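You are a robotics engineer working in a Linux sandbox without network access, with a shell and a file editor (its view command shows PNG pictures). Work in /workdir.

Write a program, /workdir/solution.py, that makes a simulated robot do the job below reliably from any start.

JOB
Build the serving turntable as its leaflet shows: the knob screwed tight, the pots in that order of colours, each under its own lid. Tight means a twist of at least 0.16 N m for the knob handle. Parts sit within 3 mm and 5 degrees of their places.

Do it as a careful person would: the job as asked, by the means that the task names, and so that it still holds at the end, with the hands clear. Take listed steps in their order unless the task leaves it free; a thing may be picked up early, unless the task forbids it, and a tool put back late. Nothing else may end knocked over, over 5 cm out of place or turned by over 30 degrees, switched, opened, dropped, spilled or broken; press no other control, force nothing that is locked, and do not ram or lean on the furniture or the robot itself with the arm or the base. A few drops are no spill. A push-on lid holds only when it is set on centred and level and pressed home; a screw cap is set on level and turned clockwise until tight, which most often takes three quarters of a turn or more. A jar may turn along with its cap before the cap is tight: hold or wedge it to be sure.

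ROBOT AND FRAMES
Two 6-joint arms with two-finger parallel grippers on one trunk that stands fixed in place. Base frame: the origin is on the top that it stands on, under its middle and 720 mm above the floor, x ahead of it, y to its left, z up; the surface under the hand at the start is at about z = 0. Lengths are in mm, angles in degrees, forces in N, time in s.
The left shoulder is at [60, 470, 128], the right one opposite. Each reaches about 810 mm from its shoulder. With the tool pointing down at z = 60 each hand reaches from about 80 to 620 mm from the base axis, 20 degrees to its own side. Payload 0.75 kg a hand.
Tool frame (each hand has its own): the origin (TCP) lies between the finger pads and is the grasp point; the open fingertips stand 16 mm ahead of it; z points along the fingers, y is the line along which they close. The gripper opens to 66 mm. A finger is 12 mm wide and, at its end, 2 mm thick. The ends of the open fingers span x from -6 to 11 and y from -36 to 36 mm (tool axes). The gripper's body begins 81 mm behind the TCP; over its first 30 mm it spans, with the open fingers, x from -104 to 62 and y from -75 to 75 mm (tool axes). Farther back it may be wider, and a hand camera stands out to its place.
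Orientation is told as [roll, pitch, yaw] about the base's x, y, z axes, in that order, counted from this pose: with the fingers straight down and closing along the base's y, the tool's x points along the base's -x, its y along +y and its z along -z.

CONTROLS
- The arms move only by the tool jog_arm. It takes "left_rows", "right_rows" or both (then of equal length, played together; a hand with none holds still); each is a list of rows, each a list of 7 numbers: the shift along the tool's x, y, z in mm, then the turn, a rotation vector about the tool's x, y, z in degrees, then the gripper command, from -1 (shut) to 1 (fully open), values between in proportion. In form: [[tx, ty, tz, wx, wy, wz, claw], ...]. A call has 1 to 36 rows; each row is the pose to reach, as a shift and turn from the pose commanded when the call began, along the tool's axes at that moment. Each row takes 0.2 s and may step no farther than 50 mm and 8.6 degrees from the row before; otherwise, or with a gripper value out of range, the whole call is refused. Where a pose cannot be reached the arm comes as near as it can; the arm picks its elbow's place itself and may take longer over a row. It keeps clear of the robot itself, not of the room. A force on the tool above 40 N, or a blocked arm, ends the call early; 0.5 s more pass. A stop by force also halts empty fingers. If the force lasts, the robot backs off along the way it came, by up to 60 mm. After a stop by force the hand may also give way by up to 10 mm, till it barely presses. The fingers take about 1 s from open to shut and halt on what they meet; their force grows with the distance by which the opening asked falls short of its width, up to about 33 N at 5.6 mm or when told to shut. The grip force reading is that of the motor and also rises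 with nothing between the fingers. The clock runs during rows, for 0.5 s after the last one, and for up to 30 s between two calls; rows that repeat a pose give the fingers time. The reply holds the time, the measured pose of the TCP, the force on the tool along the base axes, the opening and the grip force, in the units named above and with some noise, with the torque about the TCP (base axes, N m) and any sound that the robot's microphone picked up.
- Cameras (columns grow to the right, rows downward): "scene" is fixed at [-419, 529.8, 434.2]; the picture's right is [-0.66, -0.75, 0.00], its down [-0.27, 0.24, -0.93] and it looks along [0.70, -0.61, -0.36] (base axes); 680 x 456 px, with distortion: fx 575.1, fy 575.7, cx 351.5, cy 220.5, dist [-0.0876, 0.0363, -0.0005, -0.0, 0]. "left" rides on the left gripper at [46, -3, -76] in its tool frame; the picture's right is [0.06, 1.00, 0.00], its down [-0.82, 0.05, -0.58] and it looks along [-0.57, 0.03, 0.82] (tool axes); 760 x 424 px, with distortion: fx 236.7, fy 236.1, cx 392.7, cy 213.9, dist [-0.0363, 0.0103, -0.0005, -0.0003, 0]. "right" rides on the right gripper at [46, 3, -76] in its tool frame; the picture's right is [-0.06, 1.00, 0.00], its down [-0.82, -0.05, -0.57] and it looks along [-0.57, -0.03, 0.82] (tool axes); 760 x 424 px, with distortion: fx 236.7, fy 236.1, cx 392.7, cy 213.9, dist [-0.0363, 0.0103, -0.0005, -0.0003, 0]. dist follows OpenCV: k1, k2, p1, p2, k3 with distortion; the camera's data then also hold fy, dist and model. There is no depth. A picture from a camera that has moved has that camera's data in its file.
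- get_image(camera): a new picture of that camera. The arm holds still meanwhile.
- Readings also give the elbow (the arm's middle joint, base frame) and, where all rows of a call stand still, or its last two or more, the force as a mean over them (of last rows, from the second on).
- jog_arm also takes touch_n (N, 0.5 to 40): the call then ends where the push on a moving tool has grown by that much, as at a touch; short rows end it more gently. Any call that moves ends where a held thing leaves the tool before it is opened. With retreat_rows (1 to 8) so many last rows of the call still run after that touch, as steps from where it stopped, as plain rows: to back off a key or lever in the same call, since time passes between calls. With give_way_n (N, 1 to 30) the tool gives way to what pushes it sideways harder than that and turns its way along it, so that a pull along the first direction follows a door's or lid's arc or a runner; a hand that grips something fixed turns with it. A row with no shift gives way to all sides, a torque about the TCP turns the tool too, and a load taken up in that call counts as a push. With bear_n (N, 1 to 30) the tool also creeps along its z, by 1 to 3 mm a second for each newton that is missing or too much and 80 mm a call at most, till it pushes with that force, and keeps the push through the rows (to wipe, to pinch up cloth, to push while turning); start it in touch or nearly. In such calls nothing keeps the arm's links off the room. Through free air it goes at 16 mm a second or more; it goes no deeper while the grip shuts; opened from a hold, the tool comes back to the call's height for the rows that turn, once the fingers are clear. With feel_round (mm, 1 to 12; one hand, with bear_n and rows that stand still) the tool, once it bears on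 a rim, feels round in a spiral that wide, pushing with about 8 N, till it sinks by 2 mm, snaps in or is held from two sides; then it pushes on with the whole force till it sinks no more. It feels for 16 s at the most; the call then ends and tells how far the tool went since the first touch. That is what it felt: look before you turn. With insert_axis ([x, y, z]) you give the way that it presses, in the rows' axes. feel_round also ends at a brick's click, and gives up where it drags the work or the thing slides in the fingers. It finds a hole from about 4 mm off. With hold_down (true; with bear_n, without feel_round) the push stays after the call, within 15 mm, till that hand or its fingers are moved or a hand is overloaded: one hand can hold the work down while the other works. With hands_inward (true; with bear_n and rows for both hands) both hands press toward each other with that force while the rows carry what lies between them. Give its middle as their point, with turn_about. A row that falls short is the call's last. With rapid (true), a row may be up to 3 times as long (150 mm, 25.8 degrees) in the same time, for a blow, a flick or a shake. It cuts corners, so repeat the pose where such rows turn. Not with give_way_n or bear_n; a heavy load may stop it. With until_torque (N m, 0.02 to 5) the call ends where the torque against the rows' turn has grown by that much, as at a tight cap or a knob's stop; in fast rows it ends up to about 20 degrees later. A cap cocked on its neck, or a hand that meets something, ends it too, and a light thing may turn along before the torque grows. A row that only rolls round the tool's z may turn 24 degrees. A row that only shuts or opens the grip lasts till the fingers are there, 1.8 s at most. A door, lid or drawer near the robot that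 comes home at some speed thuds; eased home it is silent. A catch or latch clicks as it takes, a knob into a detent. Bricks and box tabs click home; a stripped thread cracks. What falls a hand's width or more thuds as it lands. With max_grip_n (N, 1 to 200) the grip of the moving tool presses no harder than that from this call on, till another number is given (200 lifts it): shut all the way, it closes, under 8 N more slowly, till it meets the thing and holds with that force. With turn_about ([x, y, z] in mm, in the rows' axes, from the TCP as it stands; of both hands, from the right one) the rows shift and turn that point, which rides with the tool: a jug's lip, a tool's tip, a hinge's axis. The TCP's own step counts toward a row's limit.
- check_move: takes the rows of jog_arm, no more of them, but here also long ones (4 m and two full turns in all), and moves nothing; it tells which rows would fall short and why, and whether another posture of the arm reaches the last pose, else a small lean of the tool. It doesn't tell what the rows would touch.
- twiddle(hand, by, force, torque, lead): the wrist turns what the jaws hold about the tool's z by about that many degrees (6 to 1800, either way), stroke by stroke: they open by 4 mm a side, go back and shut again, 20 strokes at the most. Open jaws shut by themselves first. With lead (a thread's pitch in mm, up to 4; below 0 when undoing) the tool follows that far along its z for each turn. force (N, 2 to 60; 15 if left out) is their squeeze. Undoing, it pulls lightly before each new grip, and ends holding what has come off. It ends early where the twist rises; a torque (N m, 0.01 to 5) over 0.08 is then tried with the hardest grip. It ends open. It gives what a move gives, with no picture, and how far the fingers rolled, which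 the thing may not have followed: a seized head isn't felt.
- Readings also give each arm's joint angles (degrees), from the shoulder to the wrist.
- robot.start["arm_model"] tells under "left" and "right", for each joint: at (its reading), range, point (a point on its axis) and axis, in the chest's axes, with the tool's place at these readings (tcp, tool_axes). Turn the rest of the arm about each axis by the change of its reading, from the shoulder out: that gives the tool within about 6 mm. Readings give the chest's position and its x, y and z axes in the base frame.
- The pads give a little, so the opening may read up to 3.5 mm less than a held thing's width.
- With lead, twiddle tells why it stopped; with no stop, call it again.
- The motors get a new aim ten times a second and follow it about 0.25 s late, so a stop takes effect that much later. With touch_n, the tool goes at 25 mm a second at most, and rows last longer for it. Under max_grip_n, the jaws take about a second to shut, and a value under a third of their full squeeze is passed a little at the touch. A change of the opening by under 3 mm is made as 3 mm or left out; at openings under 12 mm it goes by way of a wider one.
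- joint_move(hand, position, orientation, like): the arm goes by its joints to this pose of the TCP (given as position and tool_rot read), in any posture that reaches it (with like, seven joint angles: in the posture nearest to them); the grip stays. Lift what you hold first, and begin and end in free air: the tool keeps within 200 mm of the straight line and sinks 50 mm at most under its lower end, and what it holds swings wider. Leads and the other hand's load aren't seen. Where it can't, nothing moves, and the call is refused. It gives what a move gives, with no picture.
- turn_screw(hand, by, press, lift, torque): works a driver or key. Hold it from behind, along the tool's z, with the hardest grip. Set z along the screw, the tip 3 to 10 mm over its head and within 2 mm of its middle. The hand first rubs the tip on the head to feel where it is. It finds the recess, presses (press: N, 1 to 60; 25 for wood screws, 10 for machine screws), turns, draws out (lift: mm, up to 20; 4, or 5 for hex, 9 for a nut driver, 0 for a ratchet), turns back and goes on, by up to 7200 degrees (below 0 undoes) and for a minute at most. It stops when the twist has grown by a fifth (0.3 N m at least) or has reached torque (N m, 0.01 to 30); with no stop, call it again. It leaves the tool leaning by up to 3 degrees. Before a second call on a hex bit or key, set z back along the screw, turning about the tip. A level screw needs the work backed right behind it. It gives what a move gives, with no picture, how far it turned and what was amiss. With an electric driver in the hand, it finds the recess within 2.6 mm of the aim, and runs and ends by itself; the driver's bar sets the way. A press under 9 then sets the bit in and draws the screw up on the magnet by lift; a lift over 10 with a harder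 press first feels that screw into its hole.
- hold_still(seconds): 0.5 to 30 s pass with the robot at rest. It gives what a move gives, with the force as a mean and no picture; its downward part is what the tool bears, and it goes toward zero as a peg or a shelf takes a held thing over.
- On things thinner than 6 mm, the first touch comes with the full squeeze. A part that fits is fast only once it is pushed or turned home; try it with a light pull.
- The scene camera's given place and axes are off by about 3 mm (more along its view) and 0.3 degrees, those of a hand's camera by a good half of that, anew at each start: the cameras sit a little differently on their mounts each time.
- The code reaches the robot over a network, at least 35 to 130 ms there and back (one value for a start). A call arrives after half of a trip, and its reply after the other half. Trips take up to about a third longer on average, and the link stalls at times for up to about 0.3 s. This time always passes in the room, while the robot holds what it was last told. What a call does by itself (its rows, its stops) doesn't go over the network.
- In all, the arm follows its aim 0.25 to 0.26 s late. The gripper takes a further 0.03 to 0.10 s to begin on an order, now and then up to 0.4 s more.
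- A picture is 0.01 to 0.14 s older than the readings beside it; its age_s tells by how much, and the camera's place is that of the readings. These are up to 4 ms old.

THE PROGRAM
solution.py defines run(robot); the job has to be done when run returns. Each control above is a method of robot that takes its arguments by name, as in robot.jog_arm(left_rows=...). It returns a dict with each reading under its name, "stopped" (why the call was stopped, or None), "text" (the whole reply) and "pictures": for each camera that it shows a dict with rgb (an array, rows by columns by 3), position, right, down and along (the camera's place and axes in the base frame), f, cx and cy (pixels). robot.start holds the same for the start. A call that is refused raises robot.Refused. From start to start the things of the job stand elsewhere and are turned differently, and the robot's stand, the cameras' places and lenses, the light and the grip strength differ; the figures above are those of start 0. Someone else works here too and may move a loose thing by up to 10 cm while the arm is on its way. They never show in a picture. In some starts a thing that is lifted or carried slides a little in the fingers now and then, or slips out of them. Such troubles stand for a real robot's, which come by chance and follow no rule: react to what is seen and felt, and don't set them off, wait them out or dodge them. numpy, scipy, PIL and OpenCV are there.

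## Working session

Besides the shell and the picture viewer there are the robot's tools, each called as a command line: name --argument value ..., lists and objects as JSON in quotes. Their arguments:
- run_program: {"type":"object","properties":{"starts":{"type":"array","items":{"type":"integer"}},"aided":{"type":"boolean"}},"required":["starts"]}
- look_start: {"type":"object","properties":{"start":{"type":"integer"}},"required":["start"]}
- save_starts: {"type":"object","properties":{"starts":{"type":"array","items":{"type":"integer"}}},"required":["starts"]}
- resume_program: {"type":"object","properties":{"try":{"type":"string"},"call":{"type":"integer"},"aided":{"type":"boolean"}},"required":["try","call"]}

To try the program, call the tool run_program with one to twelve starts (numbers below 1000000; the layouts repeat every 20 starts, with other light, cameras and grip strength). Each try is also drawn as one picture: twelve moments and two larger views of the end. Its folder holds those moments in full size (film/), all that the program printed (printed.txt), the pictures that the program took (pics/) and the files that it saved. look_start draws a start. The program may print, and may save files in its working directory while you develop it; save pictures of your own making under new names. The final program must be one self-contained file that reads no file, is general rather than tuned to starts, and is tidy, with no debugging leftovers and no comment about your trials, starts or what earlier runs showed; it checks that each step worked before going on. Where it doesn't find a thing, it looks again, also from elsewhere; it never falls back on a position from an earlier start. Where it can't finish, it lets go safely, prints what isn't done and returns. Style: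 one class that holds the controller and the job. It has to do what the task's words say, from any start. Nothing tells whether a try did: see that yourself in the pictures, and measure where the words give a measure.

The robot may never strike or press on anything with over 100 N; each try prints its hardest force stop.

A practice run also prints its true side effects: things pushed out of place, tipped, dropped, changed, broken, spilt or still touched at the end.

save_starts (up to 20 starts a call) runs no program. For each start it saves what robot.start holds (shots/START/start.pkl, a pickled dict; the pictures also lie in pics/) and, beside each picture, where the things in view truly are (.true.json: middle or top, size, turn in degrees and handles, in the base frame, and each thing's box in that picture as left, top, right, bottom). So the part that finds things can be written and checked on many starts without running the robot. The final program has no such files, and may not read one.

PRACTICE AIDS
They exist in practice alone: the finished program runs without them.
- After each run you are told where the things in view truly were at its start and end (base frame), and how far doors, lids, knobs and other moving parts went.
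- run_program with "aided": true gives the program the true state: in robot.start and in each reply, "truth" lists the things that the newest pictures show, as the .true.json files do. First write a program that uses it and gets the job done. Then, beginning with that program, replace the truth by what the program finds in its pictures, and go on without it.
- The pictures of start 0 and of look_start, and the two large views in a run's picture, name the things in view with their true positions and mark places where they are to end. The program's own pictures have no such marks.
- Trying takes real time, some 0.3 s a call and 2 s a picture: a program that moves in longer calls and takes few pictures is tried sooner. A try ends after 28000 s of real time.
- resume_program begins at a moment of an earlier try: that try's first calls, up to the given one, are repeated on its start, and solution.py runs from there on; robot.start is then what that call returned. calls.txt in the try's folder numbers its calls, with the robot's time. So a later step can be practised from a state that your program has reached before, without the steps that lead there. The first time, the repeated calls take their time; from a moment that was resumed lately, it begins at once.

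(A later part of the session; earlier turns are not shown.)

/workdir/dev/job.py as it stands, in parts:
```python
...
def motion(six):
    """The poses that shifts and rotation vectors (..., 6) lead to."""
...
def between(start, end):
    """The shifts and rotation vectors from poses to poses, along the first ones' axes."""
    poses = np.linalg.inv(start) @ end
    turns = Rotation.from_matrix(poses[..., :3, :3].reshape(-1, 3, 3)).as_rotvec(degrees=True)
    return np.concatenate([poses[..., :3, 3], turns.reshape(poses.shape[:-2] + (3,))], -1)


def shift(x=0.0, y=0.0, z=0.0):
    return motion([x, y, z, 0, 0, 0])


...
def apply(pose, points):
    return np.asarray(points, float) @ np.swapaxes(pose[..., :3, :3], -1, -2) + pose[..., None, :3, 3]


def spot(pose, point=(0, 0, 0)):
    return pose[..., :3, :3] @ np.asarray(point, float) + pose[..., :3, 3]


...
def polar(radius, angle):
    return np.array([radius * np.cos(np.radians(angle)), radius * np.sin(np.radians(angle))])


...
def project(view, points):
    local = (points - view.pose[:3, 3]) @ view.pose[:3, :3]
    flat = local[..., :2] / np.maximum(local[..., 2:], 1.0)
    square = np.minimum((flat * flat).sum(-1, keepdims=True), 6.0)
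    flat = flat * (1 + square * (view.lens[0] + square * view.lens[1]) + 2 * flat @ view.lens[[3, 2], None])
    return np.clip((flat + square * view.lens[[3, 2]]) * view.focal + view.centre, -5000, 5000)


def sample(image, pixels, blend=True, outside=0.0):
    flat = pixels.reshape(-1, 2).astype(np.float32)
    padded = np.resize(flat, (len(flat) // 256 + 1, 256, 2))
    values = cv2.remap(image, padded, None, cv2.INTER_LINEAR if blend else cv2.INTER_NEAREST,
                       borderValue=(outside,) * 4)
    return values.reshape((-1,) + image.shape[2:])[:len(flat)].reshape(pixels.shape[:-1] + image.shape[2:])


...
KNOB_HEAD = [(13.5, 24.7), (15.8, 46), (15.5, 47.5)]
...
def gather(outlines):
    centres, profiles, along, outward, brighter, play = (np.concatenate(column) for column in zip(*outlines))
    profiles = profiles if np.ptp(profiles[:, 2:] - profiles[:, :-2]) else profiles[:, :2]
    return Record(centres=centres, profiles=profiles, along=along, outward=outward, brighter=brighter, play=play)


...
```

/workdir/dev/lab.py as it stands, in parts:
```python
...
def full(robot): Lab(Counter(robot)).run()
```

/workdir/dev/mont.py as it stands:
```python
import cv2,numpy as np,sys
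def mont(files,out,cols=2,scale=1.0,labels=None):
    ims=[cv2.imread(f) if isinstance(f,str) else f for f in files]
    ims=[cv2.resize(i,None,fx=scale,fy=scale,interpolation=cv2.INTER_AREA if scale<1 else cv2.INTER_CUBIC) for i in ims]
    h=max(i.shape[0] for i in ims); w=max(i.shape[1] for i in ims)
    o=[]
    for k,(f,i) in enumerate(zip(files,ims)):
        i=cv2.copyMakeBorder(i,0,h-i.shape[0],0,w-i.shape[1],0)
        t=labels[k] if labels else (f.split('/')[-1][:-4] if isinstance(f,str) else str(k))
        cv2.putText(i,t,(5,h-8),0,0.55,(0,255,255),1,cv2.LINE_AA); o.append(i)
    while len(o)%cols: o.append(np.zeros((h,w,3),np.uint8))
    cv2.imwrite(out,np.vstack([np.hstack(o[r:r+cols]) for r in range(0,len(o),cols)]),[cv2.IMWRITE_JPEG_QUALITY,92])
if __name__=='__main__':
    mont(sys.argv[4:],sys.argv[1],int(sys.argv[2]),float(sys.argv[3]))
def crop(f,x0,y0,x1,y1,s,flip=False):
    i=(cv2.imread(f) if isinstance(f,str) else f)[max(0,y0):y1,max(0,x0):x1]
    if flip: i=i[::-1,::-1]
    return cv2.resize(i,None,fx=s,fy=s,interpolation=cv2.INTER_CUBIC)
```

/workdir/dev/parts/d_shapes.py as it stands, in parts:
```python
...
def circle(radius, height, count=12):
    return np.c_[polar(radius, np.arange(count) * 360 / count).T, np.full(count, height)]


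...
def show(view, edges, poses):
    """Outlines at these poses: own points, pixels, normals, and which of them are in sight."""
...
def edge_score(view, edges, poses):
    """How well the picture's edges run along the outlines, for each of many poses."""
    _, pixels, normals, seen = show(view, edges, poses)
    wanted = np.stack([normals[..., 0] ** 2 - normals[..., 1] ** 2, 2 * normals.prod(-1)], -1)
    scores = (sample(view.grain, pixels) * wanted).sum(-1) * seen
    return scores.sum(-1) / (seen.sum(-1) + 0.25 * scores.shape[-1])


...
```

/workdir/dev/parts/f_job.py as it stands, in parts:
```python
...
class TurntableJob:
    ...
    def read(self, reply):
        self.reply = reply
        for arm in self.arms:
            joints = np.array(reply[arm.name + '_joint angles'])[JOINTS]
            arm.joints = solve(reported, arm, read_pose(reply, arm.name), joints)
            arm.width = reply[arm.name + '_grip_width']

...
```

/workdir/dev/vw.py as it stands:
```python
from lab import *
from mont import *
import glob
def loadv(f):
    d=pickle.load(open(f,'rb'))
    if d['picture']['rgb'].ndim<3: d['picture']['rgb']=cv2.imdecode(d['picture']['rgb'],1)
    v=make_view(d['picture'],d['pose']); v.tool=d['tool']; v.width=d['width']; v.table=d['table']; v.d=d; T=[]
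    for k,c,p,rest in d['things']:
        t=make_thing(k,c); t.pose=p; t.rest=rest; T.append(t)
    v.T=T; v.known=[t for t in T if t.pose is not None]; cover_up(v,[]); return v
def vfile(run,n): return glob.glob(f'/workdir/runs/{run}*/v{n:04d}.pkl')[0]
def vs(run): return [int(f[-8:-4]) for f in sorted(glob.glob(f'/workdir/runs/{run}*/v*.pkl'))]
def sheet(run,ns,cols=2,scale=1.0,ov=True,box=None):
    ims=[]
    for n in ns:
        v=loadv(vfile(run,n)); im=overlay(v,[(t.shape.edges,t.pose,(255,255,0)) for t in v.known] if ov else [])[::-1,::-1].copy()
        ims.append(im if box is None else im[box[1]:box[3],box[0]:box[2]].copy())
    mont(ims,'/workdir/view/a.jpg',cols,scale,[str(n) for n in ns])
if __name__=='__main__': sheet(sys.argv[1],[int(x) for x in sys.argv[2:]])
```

run_program --starts '[2,4]'

```text
start 2: the program ran to its end; ended at 853 s after 522 calls; force stops 0; side effects: none; picture: runs/021_start2/film.png
truly, at the start (base frame, mm): turntable base middle [317.0, -62.0, 50.0], turned -90.0 degrees; steel ball middle [169.0, 245.0, 21.0], turned -88.0 degrees; steel ball middle [170.0, 193.0, 21.0], turned -88.0 degrees; steel ball middle [172.0, 141.0, 21.0], turned -88.0 degrees; steel ball middle [173.0, 89.0, 21.0], turned -88.0 degrees; platter middle [346.0, 252.0, 22.0], turned -78.0 degrees; relish pot middle [403.0, -227.0, 21.0], turned -107.0 degrees; pot lid middle [97.0, -290.0, 16.0], turned -112.0 degrees; relish pot middle [508.0, -231.0, 21.0], turned -89.0 degrees; pot lid middle [145.0, -124.0, 16.0], turned -67.0 degrees; relish pot middle [296.0, -218.0, 21.0], turned -83.0 degrees; pot lid middle [348.0, -412.0, 16.0], turned -113.0 degrees; relish pot middle [522.0, -345.0, 21.0], turned -78.0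 degrees; pot lid middle [219.0, -350.0, 16.0], turned -104.0 degrees; relish pot middle [405.0, -327.0, 21.0], turned -86.0 degrees; pot lid middle [307.0, -317.0, 16.0], turned -93.0 degrees
truly, at the end (base frame, mm): turntable base middle [316.0, -64.0, 50.0], turned -90.0 degrees; platter middle [316.0, -65.0, 64.0], turned -111.0 degrees; relish pot middle [364.0, -3.0, 73.0], turned -5.0 degrees; pot lid middle [365.0, -2.0, 102.0], turned -84.0 degrees; relish pot middle [274.0, 1.0, 73.0], turned -92.0 degrees; pot lid middle [274.0, 1.0, 102.0], turned -57.0 degrees; relish pot middle [242.0, -85.0, 73.0], turned -89.0 degrees; pot lid middle [242.0, -85.0, 102.0], turned -2.0 degrees; relish pot middle [313.0, -140.0, 73.0], turned -44.0 degrees; pot lid middle [313.0, -140.0, 102.0], turned -23.0 degrees; relish pot middle [389.0, -90.0, 73.0], turned -87.0 degrees; pot lid middle [390.0, -90.0, 102.0], turned -17.0 degrees; knob handle middle [316.0, -64.0, 114.0], turned -41.0 degrees; rosette middle [280.0, 480.0, 8.0], turned -90.0 degrees; rosette middle [220.0, 480.0, 8.0], turned -90.0 degrees; rosette middle [340.0, 480.0, 8.0], turned -90.0 degrees
[65] Setback: the ball was not gripped
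  [101] jog_arm STOP stopped in row 2 (right hand): the held thing left the tool; the commanded pose is now the measured one
The turntable is built.

start 4: the program ran to its end; ended at 884 s after 506 calls; force stops 0; side effects: none; picture: runs/021_start4/film.png
truly, at the start (base frame, mm): turntable base middle [341.0, -70.0, 50.0], turned -89.0 degrees; steel ball middle [168.0, 356.0, 21.0], turned -83.0 degrees; steel ball middle [174.0, 304.0, 21.0], turned -83.0 degrees; steel ball middle [180.0, 252.0, 21.0], turned -83.0 degrees; steel ball middle [186.0, 201.0, 21.0], turned -83.0 degrees; steel ball middle [192.0, 149.0, 21.0], turned -83.0 degrees; steel ball middle [198.0, 97.0, 21.0], turned -83.0 degrees; platter middle [359.0, 209.0, 22.0], turned -85.0 degrees; relish pot middle [395.0, -224.0, 21.0], turned -73.0 degrees; pot lid middle [200.0, -405.0, 16.0], turned -112.0 degrees; relish pot middle [490.0, -220.0, 21.0], turned -90.0 degrees; pot lid middle [92.0, -113.0, 16.0], turned -92.0 degrees; relish pot middle [304.0, -220.0, 21.0], turned -97.0 degrees; pot lid middle [384.0, -421.0, 16.0], turned -121.0 degrees; relish pot middle [507.0, -294.0, 21.0], turned -89.0 degrees; pot lid middle [219.0, -243.0, 16.0], turned -121.0 degrees
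truly, at the end (base frame, mm): turntable base middle [311.0, -5.0, 50.0], turned -98.0 degrees; platter middle [310.0, -5.0, 64.0], turned -126.0 degrees; relish pot middle [374.0, 41.0, 73.0], turned -127.0 degrees; pot lid middle [374.0, 42.0, 102.0], turned 165.0 degrees; relish pot middle [287.0, 69.0, 73.0], turned 145.0 degrees; pot lid middle [288.0, 69.0, 102.0], turned 118.0 degrees; relish pot middle [235.0, -2.0, 73.0], turned -106.0 degrees; pot lid middle [235.0, -2.0, 102.0], turned 153.0 degrees; relish pot middle [287.0, -77.0, 73.0], turned -12.0 degrees; pot lid middle [288.0, -77.0, 102.0], turned -117.0 degrees; relish pot middle [373.0, -49.0, 73.0], turned -110.0 degrees; pot lid middle [373.0, -50.0, 102.0], turned -62.0 degrees; knob handle middle [311.0, -5.0, 114.0], turned -62.0 degrees; rosette middle [280.0, 480.0, 8.0], turned -90.0 degrees; rosette middle [220.0, 480.0, 8.0], turned -90.0 degrees; rosette middle [340.0, 480.0, 8.0], turned -90.0 degrees
[222] Setback: the knob does not go in
The turntable is built.
```

```bash
cd /workdir/dev; cat > dg.py <<'E'
import sys,glob,re
import numpy as np
for d in sorted(glob.glob(f'/workdir/runs/{sys.argv[1]}*')):
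    L=open(d+'/log.txt').read().split('\n'); out=[]; ins=None; tw=[]; gr=[]; sp=[]
    for i,l in enumerate(L):
        n=re.match(r'\s*\[(\d+)',l); n=n and n[1]
        if 'searched in' in l: out.append(f'{n}:search '+l.split()[3])
        if 'SETBACK' in l: out.append(f'{n}:!'+l.split('SETBACK ')[1])
        if 'STOP' in l and 'torque grew' not in l: out.append(f'{n}:STOP '+l.split('): ')[-1][:28])
        if 'SOUND' in l or 'REFUSED' in l: out.append(l.strip()[:90])
        if '] insert ' in l: ins=[l.split('insert ')[1].split(' at')[0],n,0]
        if 'spiral at' in l: ins[2]+=1
        if 'inserted' in l and (ins[2] or 'False' in l): sp.append(f'{ins[1]}:{ins[0]} s{ins[2]}'+('' if 'True' in l else ' FAIL'))
        if '  roll ' in l: tw.append(l.split(', ')[-1][:-1]+('*' if 'False' in l else ''))
        if '  grip ' in l:
            if l.endswith('none'): gr.append(f'{n}:'+l.split('grip ')[1])
            else:
                x=np.array(l.split('[')[2].split(']')[0].split(),float)
                if np.abs(x[:2]).max()>2 or abs(x[2])>3 or np.abs(x[3:5]).max()>3.5: gr.append(f'{n}:'+l.split('grip ')[1].split(' [')[0]+str(x[:5].tolist()))
    print(d[14:],'|',' ; '.join(out)); print('   ins',sp); print('   twist',' '.join(tw)); print('   grip',gr)
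E
python dg.py 021; cat > lg.sh <<'E'
#!/bin/bash
# lg.sh RUN FROM TO [pattern]
awk -v a=$2 -v b=$3 'match($0,/\[[0-9]+[]|]/){n=substr($0,RSTART+1,RLENGTH-2)+0} n>=a&&n<=b' /workdir/runs/$1/log.txt | grep -v "^{" | grep -E "${4:-.}" | cut -c1-${5:-165}
E
chmod +x lg.sh; ./lg.sh 021_start2 60 66; ./lg.sh 021_start2 96 108; ./lg.sh 021_start4 178 235 'knob|platter|down|spiral|SETB'
```

```text
021_start2 | 59:search 31 ; 65:!the ball was not gripped ; 76:search 9 ; 101:STOP the held thing left the tool
   ins ['223:platter s1', '244:knob s2 FAIL', '389:blue pot s2']
   twist 0.01 0.06 0.05 0.04 0.03 0.06 0.05 0.07* 0.24 0.28 0.28
   grip ['105:ball[-0.3, -2.3, -1.5, -0.2, 0.4]', '167:ball[1.8, -2.8, -1.9, 0.1, 0.1]', '239:knob[-1.0, -0.1, 4.8, 0.5, 2.3]', '249:knob[-0.1, -0.0, -3.6, 0.3, -0.5]', '368:yellow pot[-1.6, 1.3, 0.1, 1.6, 5.0]', '370:yellow pot[1.8, -0.5, 0.3, -0.8, -5.3]', '386:blue pot[-1.5, -1.5, 0.9, -4.0, 2.3]']
021_start4 | 83:search 43 ; 222:!the knob does not go in ; 230:search 2
   ins ['206:knob s2 FAIL', '213:knob s2 FAIL', '219:knob s2 FAIL', '245:knob s1']
   twist 0.03 0.04 0.05 0.04 0.04 0.05 0.05 0.07* 0.24 0.28 0.38
   grip ['91:ball[0.9, -4.1, -3.7, -0.7, -0.6]', '104:ball[2.2, -3.8, -4.5, -0.5, -0.1]', '116:ball[-1.9, 4.5, 2.4, 0.5, 0.1]', '118:ball[4.3, -3.4, -2.0, -1.0, -0.1]', '202:knob[3.7, 0.8, -0.6, 1.0, -4.7]', '204:knob[0.1, 2.5, 0.1, 3.2, 0.3]', '433:blue lid[-0.3, -0.3, 0.2, -4.1, 1.3]', '435:blue lid[0.2, 1.4, 2.1, 4.8, -0.9]', '492:green lid[0.6, 1.4, -0.1, 3.7, -0.4]']
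[62|112s] look right [172.3  94.3  66.7]
[62|112s]   see ball [172.3  91.6  10.9] seen 1.00 sup 0.72 like 0.88 tilt 0.0 d=[-0.3 -2.  -0.1]
[62|112s]   see ball [171.  144.9  11. ] seen 1.00 sup 0.68 like 0.86 tilt 0.0 d=[ 1.8 -0.7 -0. ]
[62|112s]   see ball [169.2 199.4  10.9] seen 1.00 sup 0.68 like 0.80 tilt 0.0 d=[-0.   1.8 -0.1]
[63|115s] shut on ball lean 10 j6 -0 in tool [ 4.6 -0.3 11.4]
[65|116s]   width 36.6
[65|116s] SETBACK the ball was not gripped
=== STEP 67 placed 0 real 78
[97|168s] look right [ 319.6 -129.7   79.1]
[97|168s]   see base [316.8 -59.    0.7] seen 0.77 sup 0.70 like 0.47 tilt 0.0 d=[ 0.2 -0.   0.7]
[97|168s]   see ball [ 316.7 -134.4   21.9] seen 1.00 sup 0.60 like 0.85 tilt 0.0 d=[-0.8 -0.4 -0.1]
=== STEP 97 placed 1 real 113
[99|173s] look right [168.1 142.3  64.6]
[99|173s]   see ball [172.1 143.9  10.9] seen 1.00 sup 0.79 like 0.88 tilt 0.0 d=[ 1.3  1.8 -0.1]
[99|173s]   see ball [167.7 250.   11. ] seen 1.00 sup 0.60 like 0.75 tilt 0.0 d=[0.2 0.2 0. ]
[99|173s]   see ball [171.1 195.6  11.1] seen 1.00 sup 0.68 like 0.79 tilt 0.0 d=[2.2 0.4 0.1]
  [101] jog_arm STOP stopped in row 2 (right hand): the held thing left the tool; the commanded pose is now the measured one
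[102|178s] shut on ball lean 20 j6 -1 in tool [ 4.9  0.2 11.9]
[103|179s]   width 18.3
[105|181s] look right [172.4 145.   47.6]
[105|181s]   grip ball [-0.3 -2.3 -1.5 -0.2  0.4  0. ] seen 0.67 sup 0.65 like 0.55 w 18.3
[107|185s] look right [382.7 -94.1  97.4]
[107|185s]   grip ball [-0.1  0.9 -0.8  0.1 -0.7  0. ] seen 0.67 sup 0.70 like 0.52 w 18.3
[107|185s]   see base [316.7 -59.1   0.8] seen 0.63 sup 0.78 like 0.47 tilt 0.1 d=[-0.1 -0.1  0.8]
[108|188s] insert ball at [382.8 -94.1  53.5] err [ 0.2 -0.   6.3] rot [-0.1  0.1  0.3] w 18.3 F [0.2, 0.8, 2.5] T [-0.12, 0.09, 0.03]
[108|188s]   inserted True
[179|292s]   grip platter [ 0.5  0.2  0.5 -0.3 -0.4 -0.1] seen 0.95 sup 0.77 like 0.44 w 36.5
[181|296s]   grip platter [-0.1  0.1  0.   0.1  0.1  0.1] seen 0.96 sup 0.74 like 0.44 w 36.5
[188|304s] insert platter at [306.6  -8.6 134.5] err [ 0.3  0.4 63.2] rot [0.2 0.2 0.1] w 36.5 F [6.3, -11.6, -1.6] T [0.11, 0.09, -0.01]
[189|306s]     down at [306.9  -8.6 123.5] err [ 0.5  0.3 52.2] rot [-0.1 -0.2 -0.2] w 36.5 F [7.5, -12.1, -0.1] T [0.1, 0.1, -0.02]
[190|307s]     down at [306.2  -9.  106.4] err [-0.1 -0.1 35.1] rot [-0.2  0.3 -0.2] w 36.5 F [0.2, -0.9, -2.0] T [0.05, 0.12, -0.03]
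[191|310s]     down at [306.8  -9.2  71. ] err [ 0.5 -0.3 -0.3] rot [ 0.1 -0.2  0.1] w 36.5 F [2.2, -4.1, 14.1] T [0.37, 0.06, -0.04]
[194|314s]   see platter [305.5  -4.8  41.9] seen 1.20 sup 0.77 like 0.57 tilt 0.2 d=[ 0.1  1.2 -0.1]
[197|322s]   see knob [ 463.7 -386.3   -0.6] seen 1.00 sup 0.74 like 0.67 tilt 0.2 d=[-0.6  0.4 -0.6]
[199|325s] shut on knob lean 1 j6 0 in tool [ 3.   0.4 -0.3]
[202|328s]   grip knob [ 3.7  0.8 -0.6  1.  -4.7  0. ] seen 0.62 sup 0.83 like 0.65 w 30.4
[204|333s]   grip knob [0.1 2.5 0.1 3.2 0.3 0. ] seen 0.65 sup 0.81 like 0.42 w 30.4
[204|333s]   see platter [305.3  -5.   41.7] seen 0.98 sup 0.83 like 0.69 tilt 0.3 d=[-0.2 -0.3 -0.3]
[206|337s] insert knob at [303.8  -2.7 154.1] err [ 0.1 -0.5  7.9] rot [-0.2 -0.2 -0.2] w 30.4 F [-2.0, -3.4, -0.5] T [-0.1, 0.03, -0.02]
[207|338s]     down at [303.4  -3.2 149.5] err [-0.3 -1.   3.4] rot [ 0.5 -0.5  0.1] w 30.4 F [5.4, 10.6, 5.2] T [-0.22, 0.17, 0.0]
[208|346s]     spiral at [303.2  -1.5 149.3] err [-0.4  0.7  3.2] rot [ 0.1 -0.6 -0.2] w 30.4 F [-7.0, -11.1, 3.0] T [0.01, 0.03, 0.0]
[209|353s]     spiral at [304.4  -0.9 149.2] err [0.7 1.3 3.1] rot [-0.1 -0.6 -0.2] w 30.4 F [-6.4, -12.0, 2.8] T [0.08, 0.08, -0.01]
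[211|355s]   grip knob [ 0.8 -1.7  0.9 -2.5 -1.9  0.1] seen 0.62 sup 0.58 like 0.46 w 30.4
[211|355s]   see platter [305.2  -5.1  41.9] seen 0.98 sup 0.87 like 0.71 tilt 0.2 d=[-0.1 -0.1 -0.1]
[213|358s] insert knob at [304.6  -1.  152.6] err [0.1 0.3 7.4] rot [ 0.1 -0.1  0. ] w 30.4 F [6.3, 14.2, 3.7] T [-0.2, 0.04, -0.04]
[214|360s]     down at [304.8  -1.3 149.3] err [ 0.3 -0.1  4. ] rot [ 0.5 -0.6  0. ] w 30.4 F [4.8, 11.8, 6.5] T [-0.28, 0.07, -0.03]
[215|367s]     spiral at [304.4  -1.  149. ] err [-0.2  0.2  3.7] rot [ 0.4 -0.6 -0.3] w 30.4 F [-7.7, -11.8, 3.1] T [0.01, -0.04, -0.03]
[216|375s]     spiral at [305.   -0.5 149. ] err [0.5 0.7 3.7] rot [ 0.1 -0.6 -0.2] w 30.4 F [-6.6, -11.3, 2.6] T [0.05, 0.01, -0.02]
[218|377s]   grip knob [-0.8 -0.6 -0.1 -0.8  1.  -0. ] seen 0.62 sup 0.66 like 0.48 w 30.4
[218|377s]   see platter [305.4  -5.1  42. ] seen 1.02 sup 0.84 like 0.68 tilt 0.3 d=[ 0.2  0.  -0. ]
[219|379s] insert knob at [302.8  -1.8 153.3] err [-0.1  0.3  7.9] rot [ 0.  -0.  -0.2] w 30.4 F [5.6, 12.8, 2.3] T [-0.2, 0.02, 0.01]
[220|380s]     down at [302.5  -2.6 149.2] err [-0.4 -0.5  3.8] rot [ 0.7 -0.3  0.1] w 30.4 F [5.6, 10.6, 4.7] T [-0.19, 0.07, -0.02]
[221|388s]     spiral at [302.9  -1.6 148.9] err [-0.   0.5  3.5] rot [ 0.5 -0.3 -0. ] w 30.4 F [-6.3, -11.7, 2.7] T [0.01, 0.01, -0.05]
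[222|395s]     spiral at [304.9  -2.  149.1] err [2.  0.1 3.7] rot [ 0.5 -0.3 -0. ] w 30.4 F [-6.5, -11.3, 3.4] T [0.08, 0.04, -0.02]
[222|395s] SETBACK the knob does not go in
[230|411s]   see platter none
[230|411s]   see knob [ 461.3 -386.1   -0.6] seen 1.00 sup 0.70 like 0.67 tilt 0.4 d=[-2.4  0.3 -0.6]
[232|414s]   see knob [ 461.1 -386.3   -0.4] seen 1.00 sup 0.76 like 0.65 tilt 0.2 d=[-0.2 -0.2 -0.4]
[233|416s] shut on knob lean 0 j6 30 in tool [3.4 0.4 0.2]
```

View /workdir/runs/021_start4/film.png

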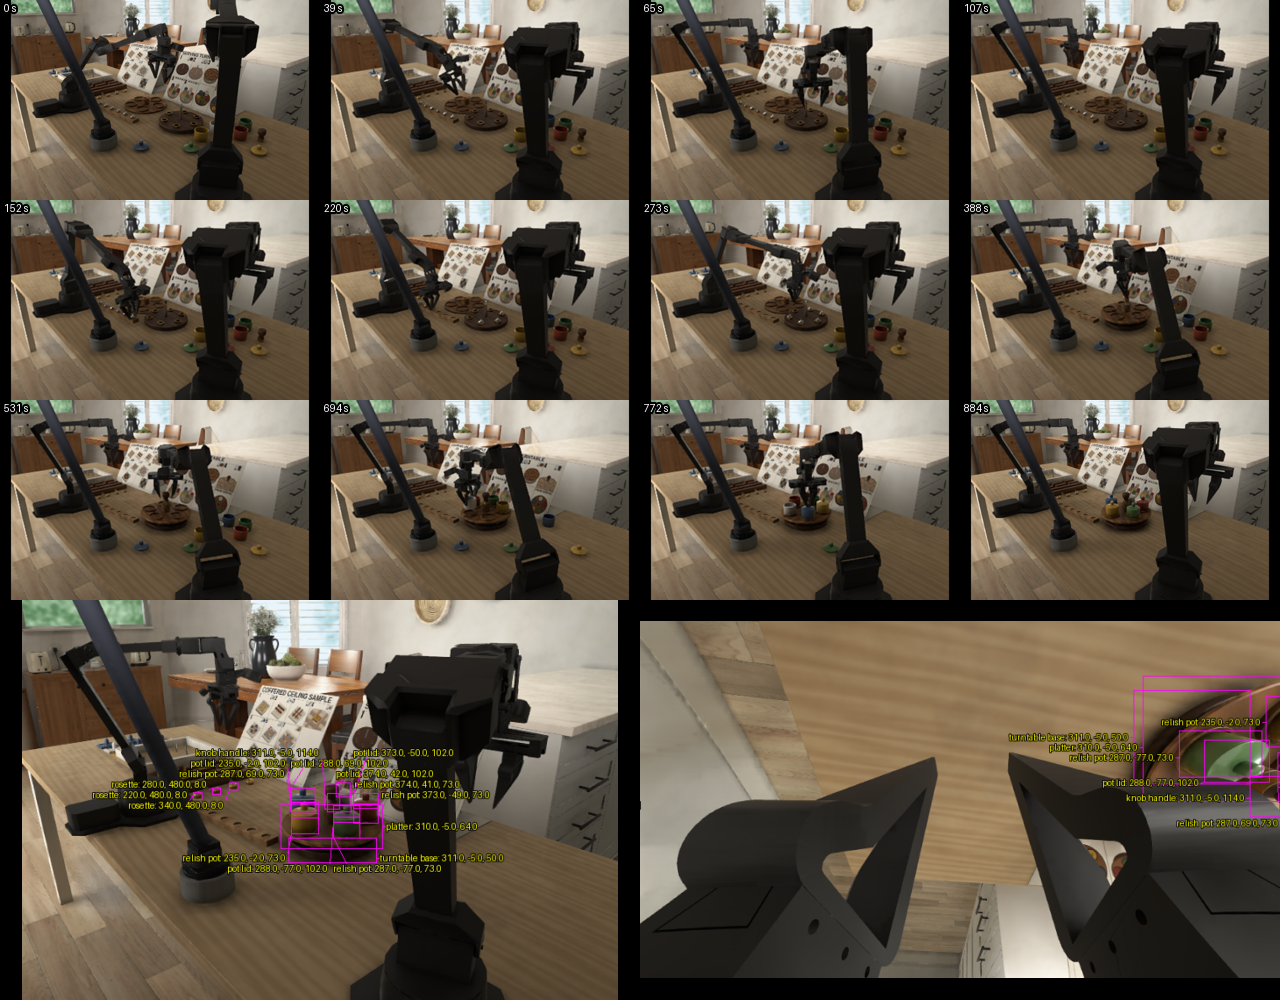

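```bash
cd /workdir/dev; cat > k3.py <<'E'
from vw import *
ims=[]
L=[(a.split(':')[0],int(a.split(':')[1])) for a in sys.argv[1:]]
for run,n in L:
    v=loadv(vfile(run,n)); k=[t for t in v.T if t.kind=='knob'][0]
    p=project(v,apply(k.pose,[(0,0,22)]))[0].astype(int)
    print(n, between(v.tool,k.pose@np.linalg.inv(FINGERS_DOWN)))
    im=v.picture['rgb'][...,::-1][p[1]-50:p[1]+65,p[0]-50:p[0]+50]
    im=cv2.resize(im,None,fx=4,fy=4,interpolation=cv2.INTER_CUBIC)
    for q in (show(v,k.shape.edges,k.pose)[1]-p+50.5)*4: cv2.circle(im,tuple(q.astype(int).tolist()),1,(255,255,0),-1)
    ims.append(im[::-1,::-1].copy())
mont(ims,'/workdir/view/a.jpg',4,1.0,[str(n) for _,n in L])
E
python -c "
from vw import *
print([n for n in vs('021_start4') if 195<n<255],[n for n in vs('021_start2') if 230<n<260])"; python k3.py 021_start4:202 021_start4:204 021_start4:211 021_start4:236 021_start4:238 021_start2:239 021_start2:241 021_start2:249
```

```text
[197, 202, 204, 211, 218, 230, 232, 236, 238, 251, 253] [233, 237, 239, 249, 255, 257]
202 [ 2.4  0.  49.7 -0.1 -0.6 11.6]
204 [-1.4  0.1 50.3 -0.7 -5.5 11.6]
211 [-1.9  2.5 50.2 -3.9 -5.5 11.4]
236 [  3.3  -0.   50.2  -0.1  -0.1 -18.5]
238 [  3.1  -0.1  49.8   0.2  -0.5 -18.7]
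239 [ 4.4 -0.4 50.4  0.3 -0.1  4. ]Traceback (most recent call last):
  File "/workdir/dev/k3.py", line 5, in <module>
    v=loadv(vfile(run,n)); k=[t for t in v.T if t.kind=='knob'][0]
            ~~~~~^^^^^^^
  File "/workdir/dev/vw.py", line 11, in vfile
    def vfile(run,n): return glob.glob(f'/workdir/runs/{run}*/v{n:04d}.pkl')[0]
                             ~~~~~~~~~~~~~~~~~~~~~~~~~~~~~~~~~~~~~~~~~~~~~~~^^^
IndexError: list index out of range
```

View /workdir/view/a.jpg

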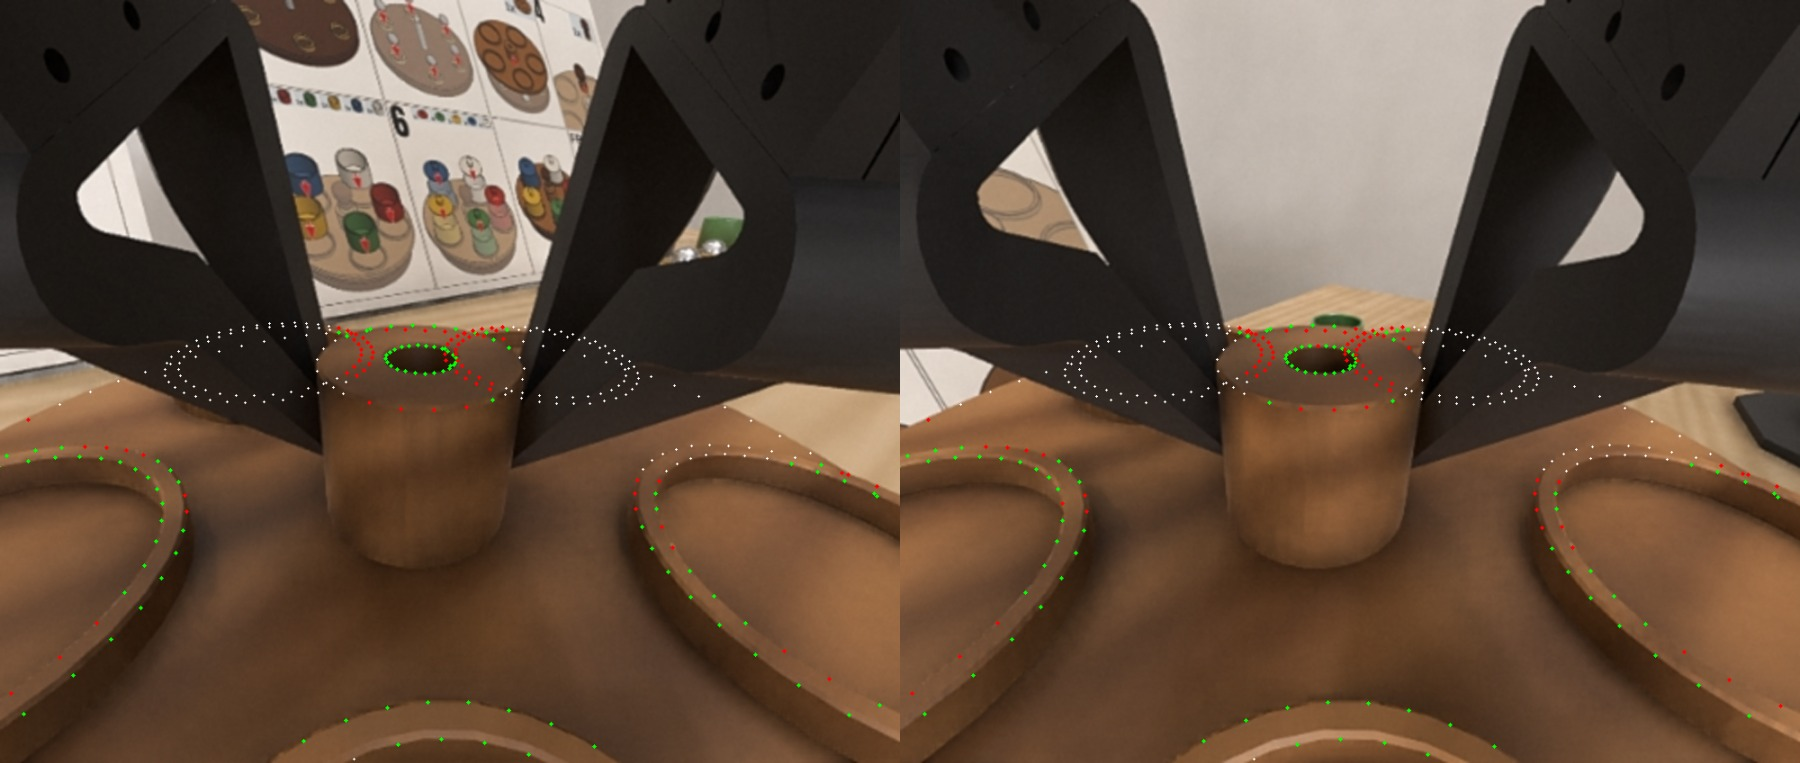

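```bash
cd /workdir/dev; python k3.py 021_start4:202 021_start4:204 021_start4:211 021_start4:236 021_start4:238 021_start2:237 021_start2:239 021_start2:249 >/dev/null; ./lg.sh 021_start4 236 250 'knob|platter|down|spiral|SETB'; ./lg.sh 021_start2 236 255 'knob|platter|down|spiral|SETB'
```

```text
[236|419s]   grip knob [ 0.2 -0.2  0.4 -0.4 -0.4  0.1] seen 0.65 sup 0.81 like 0.61 w 30.4
[238|424s]   grip knob [ 0.  -0.1 -1.8 -0.9 -0.3 -0. ] seen 0.64 sup 0.65 like 0.47 w 30.2
[238|424s]   see platter [305.1  -5.1  41.7] seen 0.96 sup 0.81 like 0.66 tilt 0.4 d=[-0.3  0.  -0.3]
[245|432s] insert knob at [307.4  -1.  158.5] err [-0.1  0.8 11. ] rot [-0.1 -0.1 -0.2] w 30.2 F [7.3, 11.7, 2.0] T [-0.15, 0.03, 0.0]
[246|434s]     down at [307.1  -1.4 151.9] err [-0.4  0.4  4.4] rot [-0.1 -0.5 -0. ] w 30.2 F [3.0, 6.8, 0.2] T [-0.06, 0.09, 0.02]
[247|442s]     spiral at [306.8  -2.6 147.9] err [-0.7 -0.8  0.4] rot [0.1 0.  0.1] w 30.2 F [-7.8, -12.5, 0.8] T [0.03, -0.12, -0.09]
[237|370s]   grip knob [ 0.1 -0.4 -0.2 -0.4 -0.5  0. ] seen 0.64 sup 0.77 like 0.67 w 30.3
[239|375s]   grip knob [-1.  -0.1  4.8  0.5  2.3  0. ] seen 0.68 sup 0.71 like 0.50 w 30.3
[239|375s]   see platter [317.1 -59.5  41.6] seen 0.85 sup 0.82 like 0.70 tilt 0.2 d=[-0.5 -0.3 -0.4]
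[244|381s] insert knob at [318.6 -56.6 150. ] err [-0.  -0.6  8.3] rot [-0.   0.2  0.1] w 30.6 F [5.8, 9.0, 1.1] T [-0.12, 0.04, 0.01]
[245|383s]     down at [318.4 -55.9 145.7] err [-0.2  0.1  4. ] rot [-0.  -0.4  0.2] w 30.6 F [2.0, 2.7, 18.2] T [-0.21, 0.27, -0.05]
[246|390s]     spiral at [318.4 -55.9 145.7] err [-0.2  0.1  3.9] rot [-0.1 -0.6  0.1] w 30.6 F [-8.0, -10.2, 6.0] T [0.04, -0.07, -0.06]
[247|398s]     spiral at [318.5 -55.9 145.6] err [-0.1  0.1  3.9] rot [-0.5 -0.3 -0.1] w 30.6 F [-10.4, -12.4, 5.8] T [0.01, -0.07, -0.02]
[249|399s]   grip knob [-0.1 -0.  -3.6  0.3 -0.5  0. ] seen 0.65 sup 0.77 like 0.47 w 30.6
[249|399s]   see platter [315.4 -62.   41.7] seen 0.85 sup 0.81 like 0.69 tilt 0.2 d=[-1.7 -2.5 -0.3]
[250|401s] insert knob at [316.5 -57.6 153. ] err [-0.5  0.3  7.7] rot [-0.   0.1  0.3] w 30.6 F [0.7, 0.0, 1.5] T [-0.04, 0.08, 0.03]
[251|403s]     down at [317.6 -57.8 145.7] err [0.5 0.1 0.4] rot [ 0.1 -0.1  0.4] w 30.6 F [2.2, 4.8, 15.0] T [-0.22, 0.21, 0.01]
[255|406s]   see platter [315.1 -62.   41.6] seen 1.18 sup 0.81 like 0.70 tilt 0.4 d=[-0.3 -0.  -0.4]
[255|406s]   see knob [316.3 -60.9  91.9] seen 0.94 sup 0.53 like 0.60 tilt 0.2 d=[ 1.1  1.  -4.1]
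```

View /workdir/view/a.jpg

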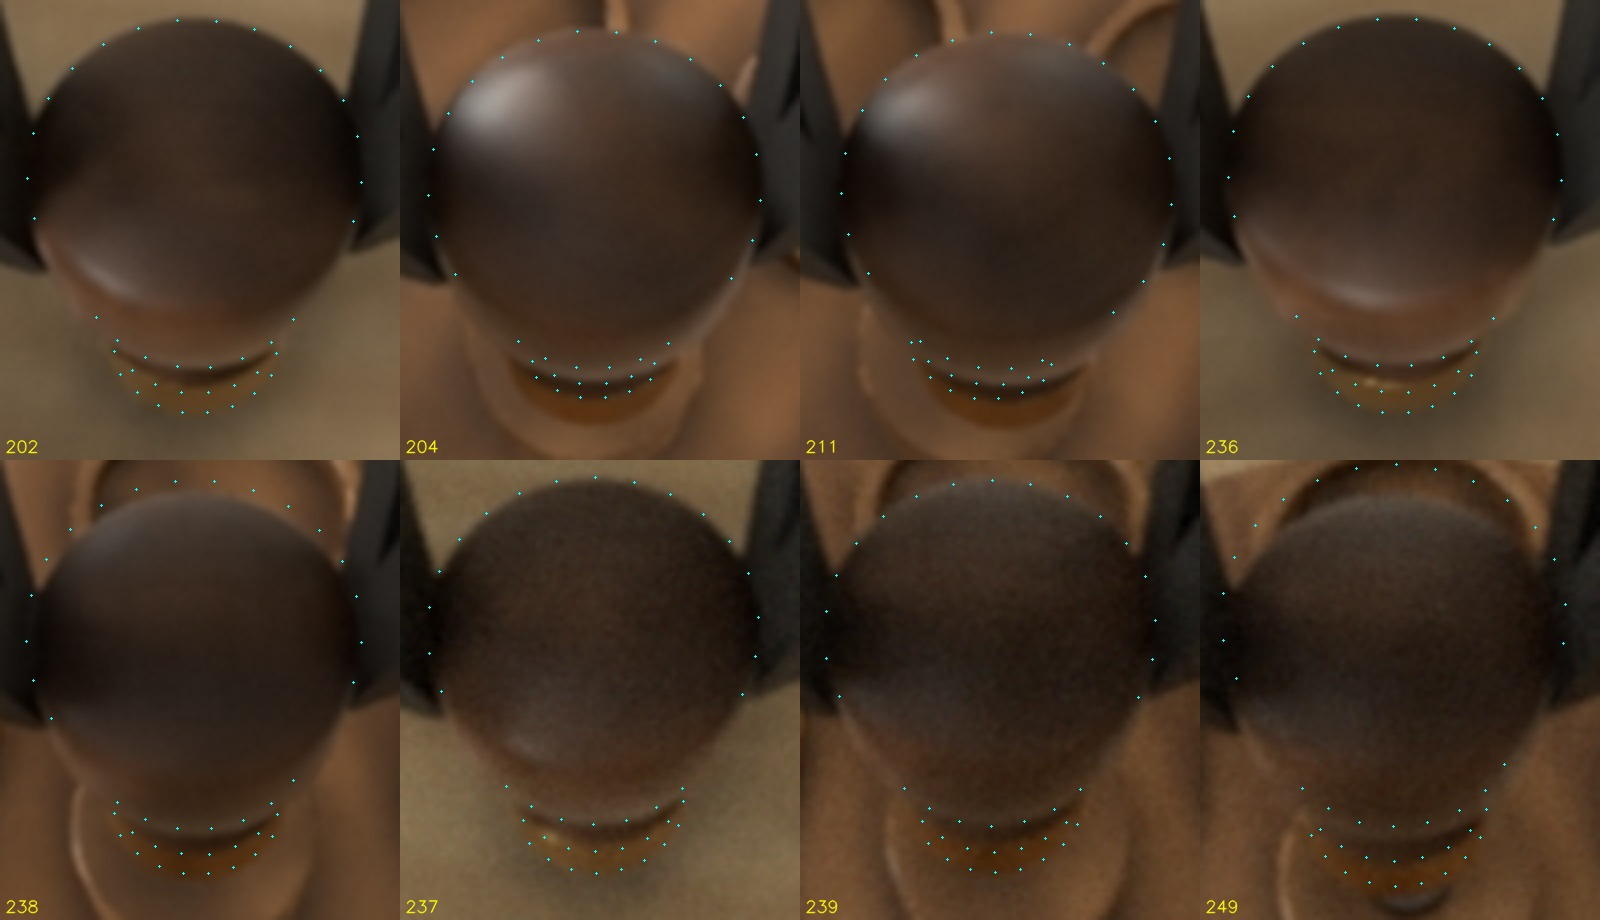

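```bash
cd /workdir/dev; cat > g2.py <<'E'
from vw import *
import job
K=[('020_start0',264,[264,266,276,282]),('020_start19',192,[192,194,206]),('021_start4',202,[202,204,211,218]),('021_start4',236,[236,238]),('021_start2',237,[237,239,249])]
def shape(zc,count=48):
    def outline(p,b=0):
        p=np.array(p,float); c=count; o=np.c_[polar(1,np.arange(c)*360/c).T,np.zeros(c)]
        return (np.zeros((c,2)),np.tile(np.resize(p,(16,2)),(c,1,1)),np.cross((0,0,1),o),o,np.full(c,b),np.full(c,.15))
    return gather([outline([(12.45,z),*KNOB_HEAD]) for z in (0,zc,25)])
if __name__=='__main__':
  # profile of tone along the middle line below the head
  for run,n0,ns in K:
    v=loadv(vfile(run,n0)); g=v.d['grip']; P=v.tool@g
    d=spot(np.linalg.inv(P)@v.pose)[:2]; d/=np.linalg.norm(d)
    zs=np.arange(-6,30,1.5); px=project(v,apply(P,[(12.45*d[0],12.45*d[1],z) for z in zs]))
    t=sample(v.tone,px); print(n0,'px/mm %.2f'%(np.linalg.norm(px[0]-px[-1])/34.5)); print('  R',((t[:,0]-t[0,0])*100).round().astype(int)); print('  B',((t[:,2]-t[0,2])*100).round().astype(int))
  print('  z',zs)
E
python g2.py
```

```text
264 px/mm 0.62
  R [  0  -1  -1   0   2   5   6   7   7   7   7   5   0  -9 -17 -20 -23 -26 -27 -19  -8  -5  -8 -11]
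  B [  0  -2  -5 -10 -16 -22 -27 -31 -33 -32 -32 -32 -36 -42 -45 -44 -43 -44 -42 -32 -17 -14 -19 -24]
192 px/mm 0.61
  R [  0  -1  -2   0   3   8  12  15  15  16  15  13   7  -8 -27 -36 -37 -38 -38 -26  -5   4   3   1]
  B [  0  -2  -4  -8 -12 -17 -21 -25 -27 -27 -27 -27 -30 -43 -59 -59 -56 -56 -55 -41 -14  -4  -8 -12]
202 px/mm 0.56
  R [  0   0   1   2   5   7   8   9  10  10   9   5  -2 -13 -22 -28 -27 -18  -4   7  11  10   7   5]
  B [  0  -2  -5  -9 -13 -17 -20 -22 -24 -24 -24 -26 -32 -41 -47 -49 -46 -32 -13   1   3  -1  -6 -10]
236 px/mm 0.57
  R [ 0 -1 -1  1  3  6  9 11 13 13 15 17 20 18 10 -1 -8 -9 -4  6 13 15 14 12]
  B [  0  -2  -4  -6  -9 -12 -14 -17 -19 -21 -20 -16 -10  -7 -14 -22 -24 -22 -13  -1   8   8   4  -1]
237 px/mm 0.59
  R [  0  -1   0   1   2   4   5   5   5   5   5   2  -3 -10 -17 -22 -23 -19 -10  -2   2   2   1  -1]
  B [  0  -3  -7 -12 -17 -23 -28 -32 -33 -32 -31 -32 -33 -36 -40 -42 -40 -31 -17  -7  -3  -4  -7 -10]
  z [-6.  -4.5 -3.  -1.5  0.   1.5  3.   4.5  6.   7.5  9.  10.5 12.  13.5 15.  16.5 18.  19.5 21.  22.5 24.  25.5 27.  28.5]
```

```bash
cd /workdir/dev; cat > g3.py <<'E'
from g2 import *
E_=shape(13.5,36)
sl=np.array([(x,0,z,0,s,0) for x in np.arange(-4,4.1,.5) for z in np.arange(-4,7.1,.5) for s in np.arange(-10,10.1,1)])
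M=motion(sl)
for run,n0,ns in K:
    g=loadv(vfile(run,n0)).d['grip']; pad=shift(*spot(g,(0,0,46)))
    for n in ns:
        v=loadv(vfile(run,n)); t0=time.time()
        poses=v.tool@pad@M@np.linalg.inv(pad)@g
        sc=edge_score(v,E_,poses); out=[]
        for w in (0,0.002,0.004,0.008):
            i=(sc-w*np.linalg.norm(sl/(1,1,1.5,1,2,1),axis=1)).argmax(); out.append(f'{sl[i][[0,2,4]]} {sc[i]:.3f} foot {spot(np.linalg.inv(v.tool)@poses[i])[0]-g[0,3]:+.1f}')
        print(run[4:],n,'%.3f'%sc[np.abs(sl).sum(1).argmin()],' | '.join(out),'%.1f'%(time.time()-t0))
E
python g3.py
```

```text
start0 264 0.506 [-1.5  1.   2. ] 0.516 foot +0.1 | [-0.5  0.   1. ] 0.516 foot +0.3 | [ 0.  -0.5  0. ] 0.514 foot +0.0 | [ 0.  -0.5  0. ] 0.514 foot +0.0 0.6
start0 266 0.411 [-1.  1.  1.] 0.413 foot -0.2 | [0. 0. 0.] 0.411 foot -0.0 | [0. 0. 0.] 0.411 foot -0.0 | [0. 0. 0.] 0.411 foot -0.0 0.4
start0 276 0.396 [-2.   1.5  4. ] 0.424 foot +1.2 | [-1.5  1.   3. ] 0.423 foot +0.9 | [-1.5  1.   3. ] 0.423 foot +0.9 | [-0.5  0.   2. ] 0.417 foot +1.1 0.4
start0 282 0.349 [-3.  2.  7.] 0.424 foot +2.6 | [-1.5  0.5  5. ] 0.423 foot +2.5 | [-0.5 -0.5  4. ] 0.421 foot +2.7 | [ 0.5 -1.5  3. ] 0.419 foot +2.9 0.4
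start19 192 0.482 [ 1.  -0.5 -7. ] 0.511 foot -4.6 | [ 1.  -0.5 -7. ] 0.511 foot -4.6 | [ 1.  -0.5 -6. ] 0.509 foot -3.8 | [ 0.  -0.5  0. ] 0.497 foot +0.0 0.4
start19 194 0.390 [ 0.5 -0.5 -1. ] 0.393 foot -0.3 | [ 0.5 -0.5 -1. ] 0.393 foot -0.3 | [0. 0. 0.] 0.390 foot -0.0 | [0. 0. 0.] 0.390 foot -0.0 0.4
start19 206 0.391 [-1.5  1.   2. ] 0.410 foot +0.1 | [-1.5  1.   2. ] 0.410 foot +0.1 | [-0.5  0.   1. ] 0.407 foot +0.3 | [-0.5  0.   1. ] 0.407 foot +0.3 0.4
start4 202 0.462 [ 1.  0. -6.] 0.497 foot -3.8 | [ 1.  0. -6.] 0.497 foot -3.8 | [ 1.  0. -6.] 0.497 foot -3.8 | [ 1.  0. -6.] 0.497 foot -3.8 0.4
start4 204 0.367 [ 0.  1. -6.] 0.382 foot -4.8 | [ 0.  1. -6.] 0.382 foot -4.8 | [-0.5  0.5  0. ] 0.376 foot -0.5 | [-0.5  0.5  0. ] 0.376 foot -0.5 0.4
start4 211 0.322 [ 1.  0. -8.] 0.356 foot -5.4 | [ 1.  0. -8.] 0.356 foot -5.4 | [ 1.  0. -8.] 0.356 foot -5.4 | [-0.5  0.5  0. ] 0.331 foot -0.5 0.4
start4 218 0.322 [ 1.  0. -8.] 0.361 foot -5.4 | [ 1.  0. -8.] 0.361 foot -5.4 | [ 1.  0. -8.] 0.361 foot -5.4 | [ 0.   0.5 -1. ] 0.336 foot -0.8 0.4
start4 236 0.452 [ 1.  -0.5 -6. ] 0.492 foot -3.8 | [ 1.  -0.5 -6. ] 0.492 foot -3.8 | [ 0.5  0.  -5. ] 0.490 foot -3.5 | [ 0.5  0.  -5. ] 0.490 foot -3.5 0.4
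start4 238 0.228 [ 0.5  3.  -8. ] 0.373 foot -5.9 | [ 0.5  3.  -8. ] 0.373 foot -5.9 | [ 0.5  2.5 -6. ] 0.370 foot -4.3 | [ 0.5  2.5 -6. ] 0.370 foot -4.3 0.4
start2 237 0.451 [  0.5   1.5 -10. ] 0.490 foot -7.5 | [  0.5   1.5 -10. ] 0.490 foot -7.5 | [ 1.   0.5 -7. ] 0.485 foot -4.6 | [0.  0.5 0. ] 0.461 foot +0.0 0.4
start2 239 0.320 [ 3.  -2.5 -3. ] 0.341 foot +0.6 | [ 3.  -2.5 -3. ] 0.341 foot +0.6 | [ 1.  -0.5 -1. ] 0.334 foot +0.2 | [0.  0.5 0. ] 0.328 foot +0.0 0.4
start2 249 0.334 [ 1. -1. -5.] 0.366 foot -3.0 | [ 1. -1. -5.] 0.366 foot -3.0 | [ 1. -1. -5.] 0.366 foot -3.0 | [-1.  1. -3.] 0.362 foot -3.4 0.6
```

```bash
cd /workdir/dev; sed -i 's/for z in (0,zc,25)/for z in (zc,25)/' g2.py; sed -i 's/for w in (0,0.002,0.004,0.008)/for w in (0.002,0.005,0.01)/' g3.py; python g3.py
```

```text
start0 264 0.507 [-0.5  0.   1. ] 0.520 foot +0.3 | [-0.5  0.   1. ] 0.520 foot +0.3 | [ 0.  -0.5  0. ] 0.517 foot +0.0 0.4
start0 266 0.395 [-1.  1.  1.] 0.398 foot -0.2 | [0. 0. 0.] 0.395 foot -0.0 | [0. 0. 0.] 0.395 foot -0.0 0.3
start0 276 0.384 [-2.5  2.   5. ] 0.407 foot +1.5 | [-1.5  1.   4. ] 0.403 foot +1.7 | [0. 0. 0.] 0.384 foot +0.0 0.3
start0 282 0.364 [-3.5  2.   9. ] 0.408 foot +3.7 | [-0.5 -0.5  4. ] 0.394 foot +2.7 | [ 0.5 -1.   2. ] 0.389 foot +2.1 0.3
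start19 192 0.488 [-1.5  1.   2. ] 0.513 foot +0.1 | [ 0.5 -1.  -1. ] 0.509 foot -0.3 | [ 0.  -0.5  0. ] 0.505 foot +0.0 0.3
start19 194 0.368 [ 2. -1. -9.] 0.404 foot -5.2 | [ 2. -1. -9.] 0.404 foot -5.2 | [0. 0. 0.] 0.368 foot -0.0 0.3
start19 206 0.359 [-3.  2.  6.] 0.398 foot +1.8 | [-2.5  1.5  5. ] 0.396 foot +1.5 | [-0.5  0.   1. ] 0.377 foot +0.3 0.3
start4 202 0.476 [ 2.5 -2.5 -5. ] 0.498 foot -1.5 | [-0.5  0.5  1. ] 0.486 foot +0.3 | [-0.5  0.5  1. ] 0.486 foot +0.3 0.3
start4 204 0.356 [ 0.  1. -4.] 0.376 foot -3.2 | [-0.5  1.  -3. ] 0.374 foot -2.9 | [-0.5  0.5 -1. ] 0.368 foot -1.3 0.3
start4 211 0.313 [ 1.  0. -8.] 0.349 foot -5.4 | [ 0.  1. -4.] 0.342 foot -3.2 | [ 0.  1. -4.] 0.342 foot -3.2 0.3
start4 218 0.313 [ 1.  0. -8.] 0.354 foot -5.4 | [ 0.  1. -4.] 0.345 foot -3.2 | [ 0.  1. -4.] 0.345 foot -3.2 0.3
start4 236 0.467 [ 0.5  0.  -4. ] 0.499 foot -2.7 | [ 0.5  0.  -4. ] 0.499 foot -2.7 | [ 0.5  0.  -4. ] 0.499 foot -2.7 0.3
start4 238 0.217 [ 0.5  2.5 -4. ] 0.368 foot -2.7 | [ 0.5  2.5 -4. ] 0.368 foot -2.7 | [ 0.5  2.5 -4. ] 0.368 foot -2.7 0.3
start2 237 0.453 [ 0.   1.5 -5. ] 0.488 foot -4.0 | [ 0.   1.5 -5. ] 0.488 foot -4.0 | [ 0.   1.5 -5. ] 0.488 foot -4.0 0.3
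start2 239 0.312 [ 2. -1. -4.] 0.344 foot -1.2 | [ 2. -1. -4.] 0.344 foot -1.2 | [0.  0.5 0. ] 0.320 foot +0.0 0.3
start2 249 0.333 [ 1.  -0.5 -8. ] 0.363 foot -5.4 | [-1.  0.  3.] 0.356 foot +1.4 | [-1.  0.  3.] 0.356 foot +1.4 0.3
```

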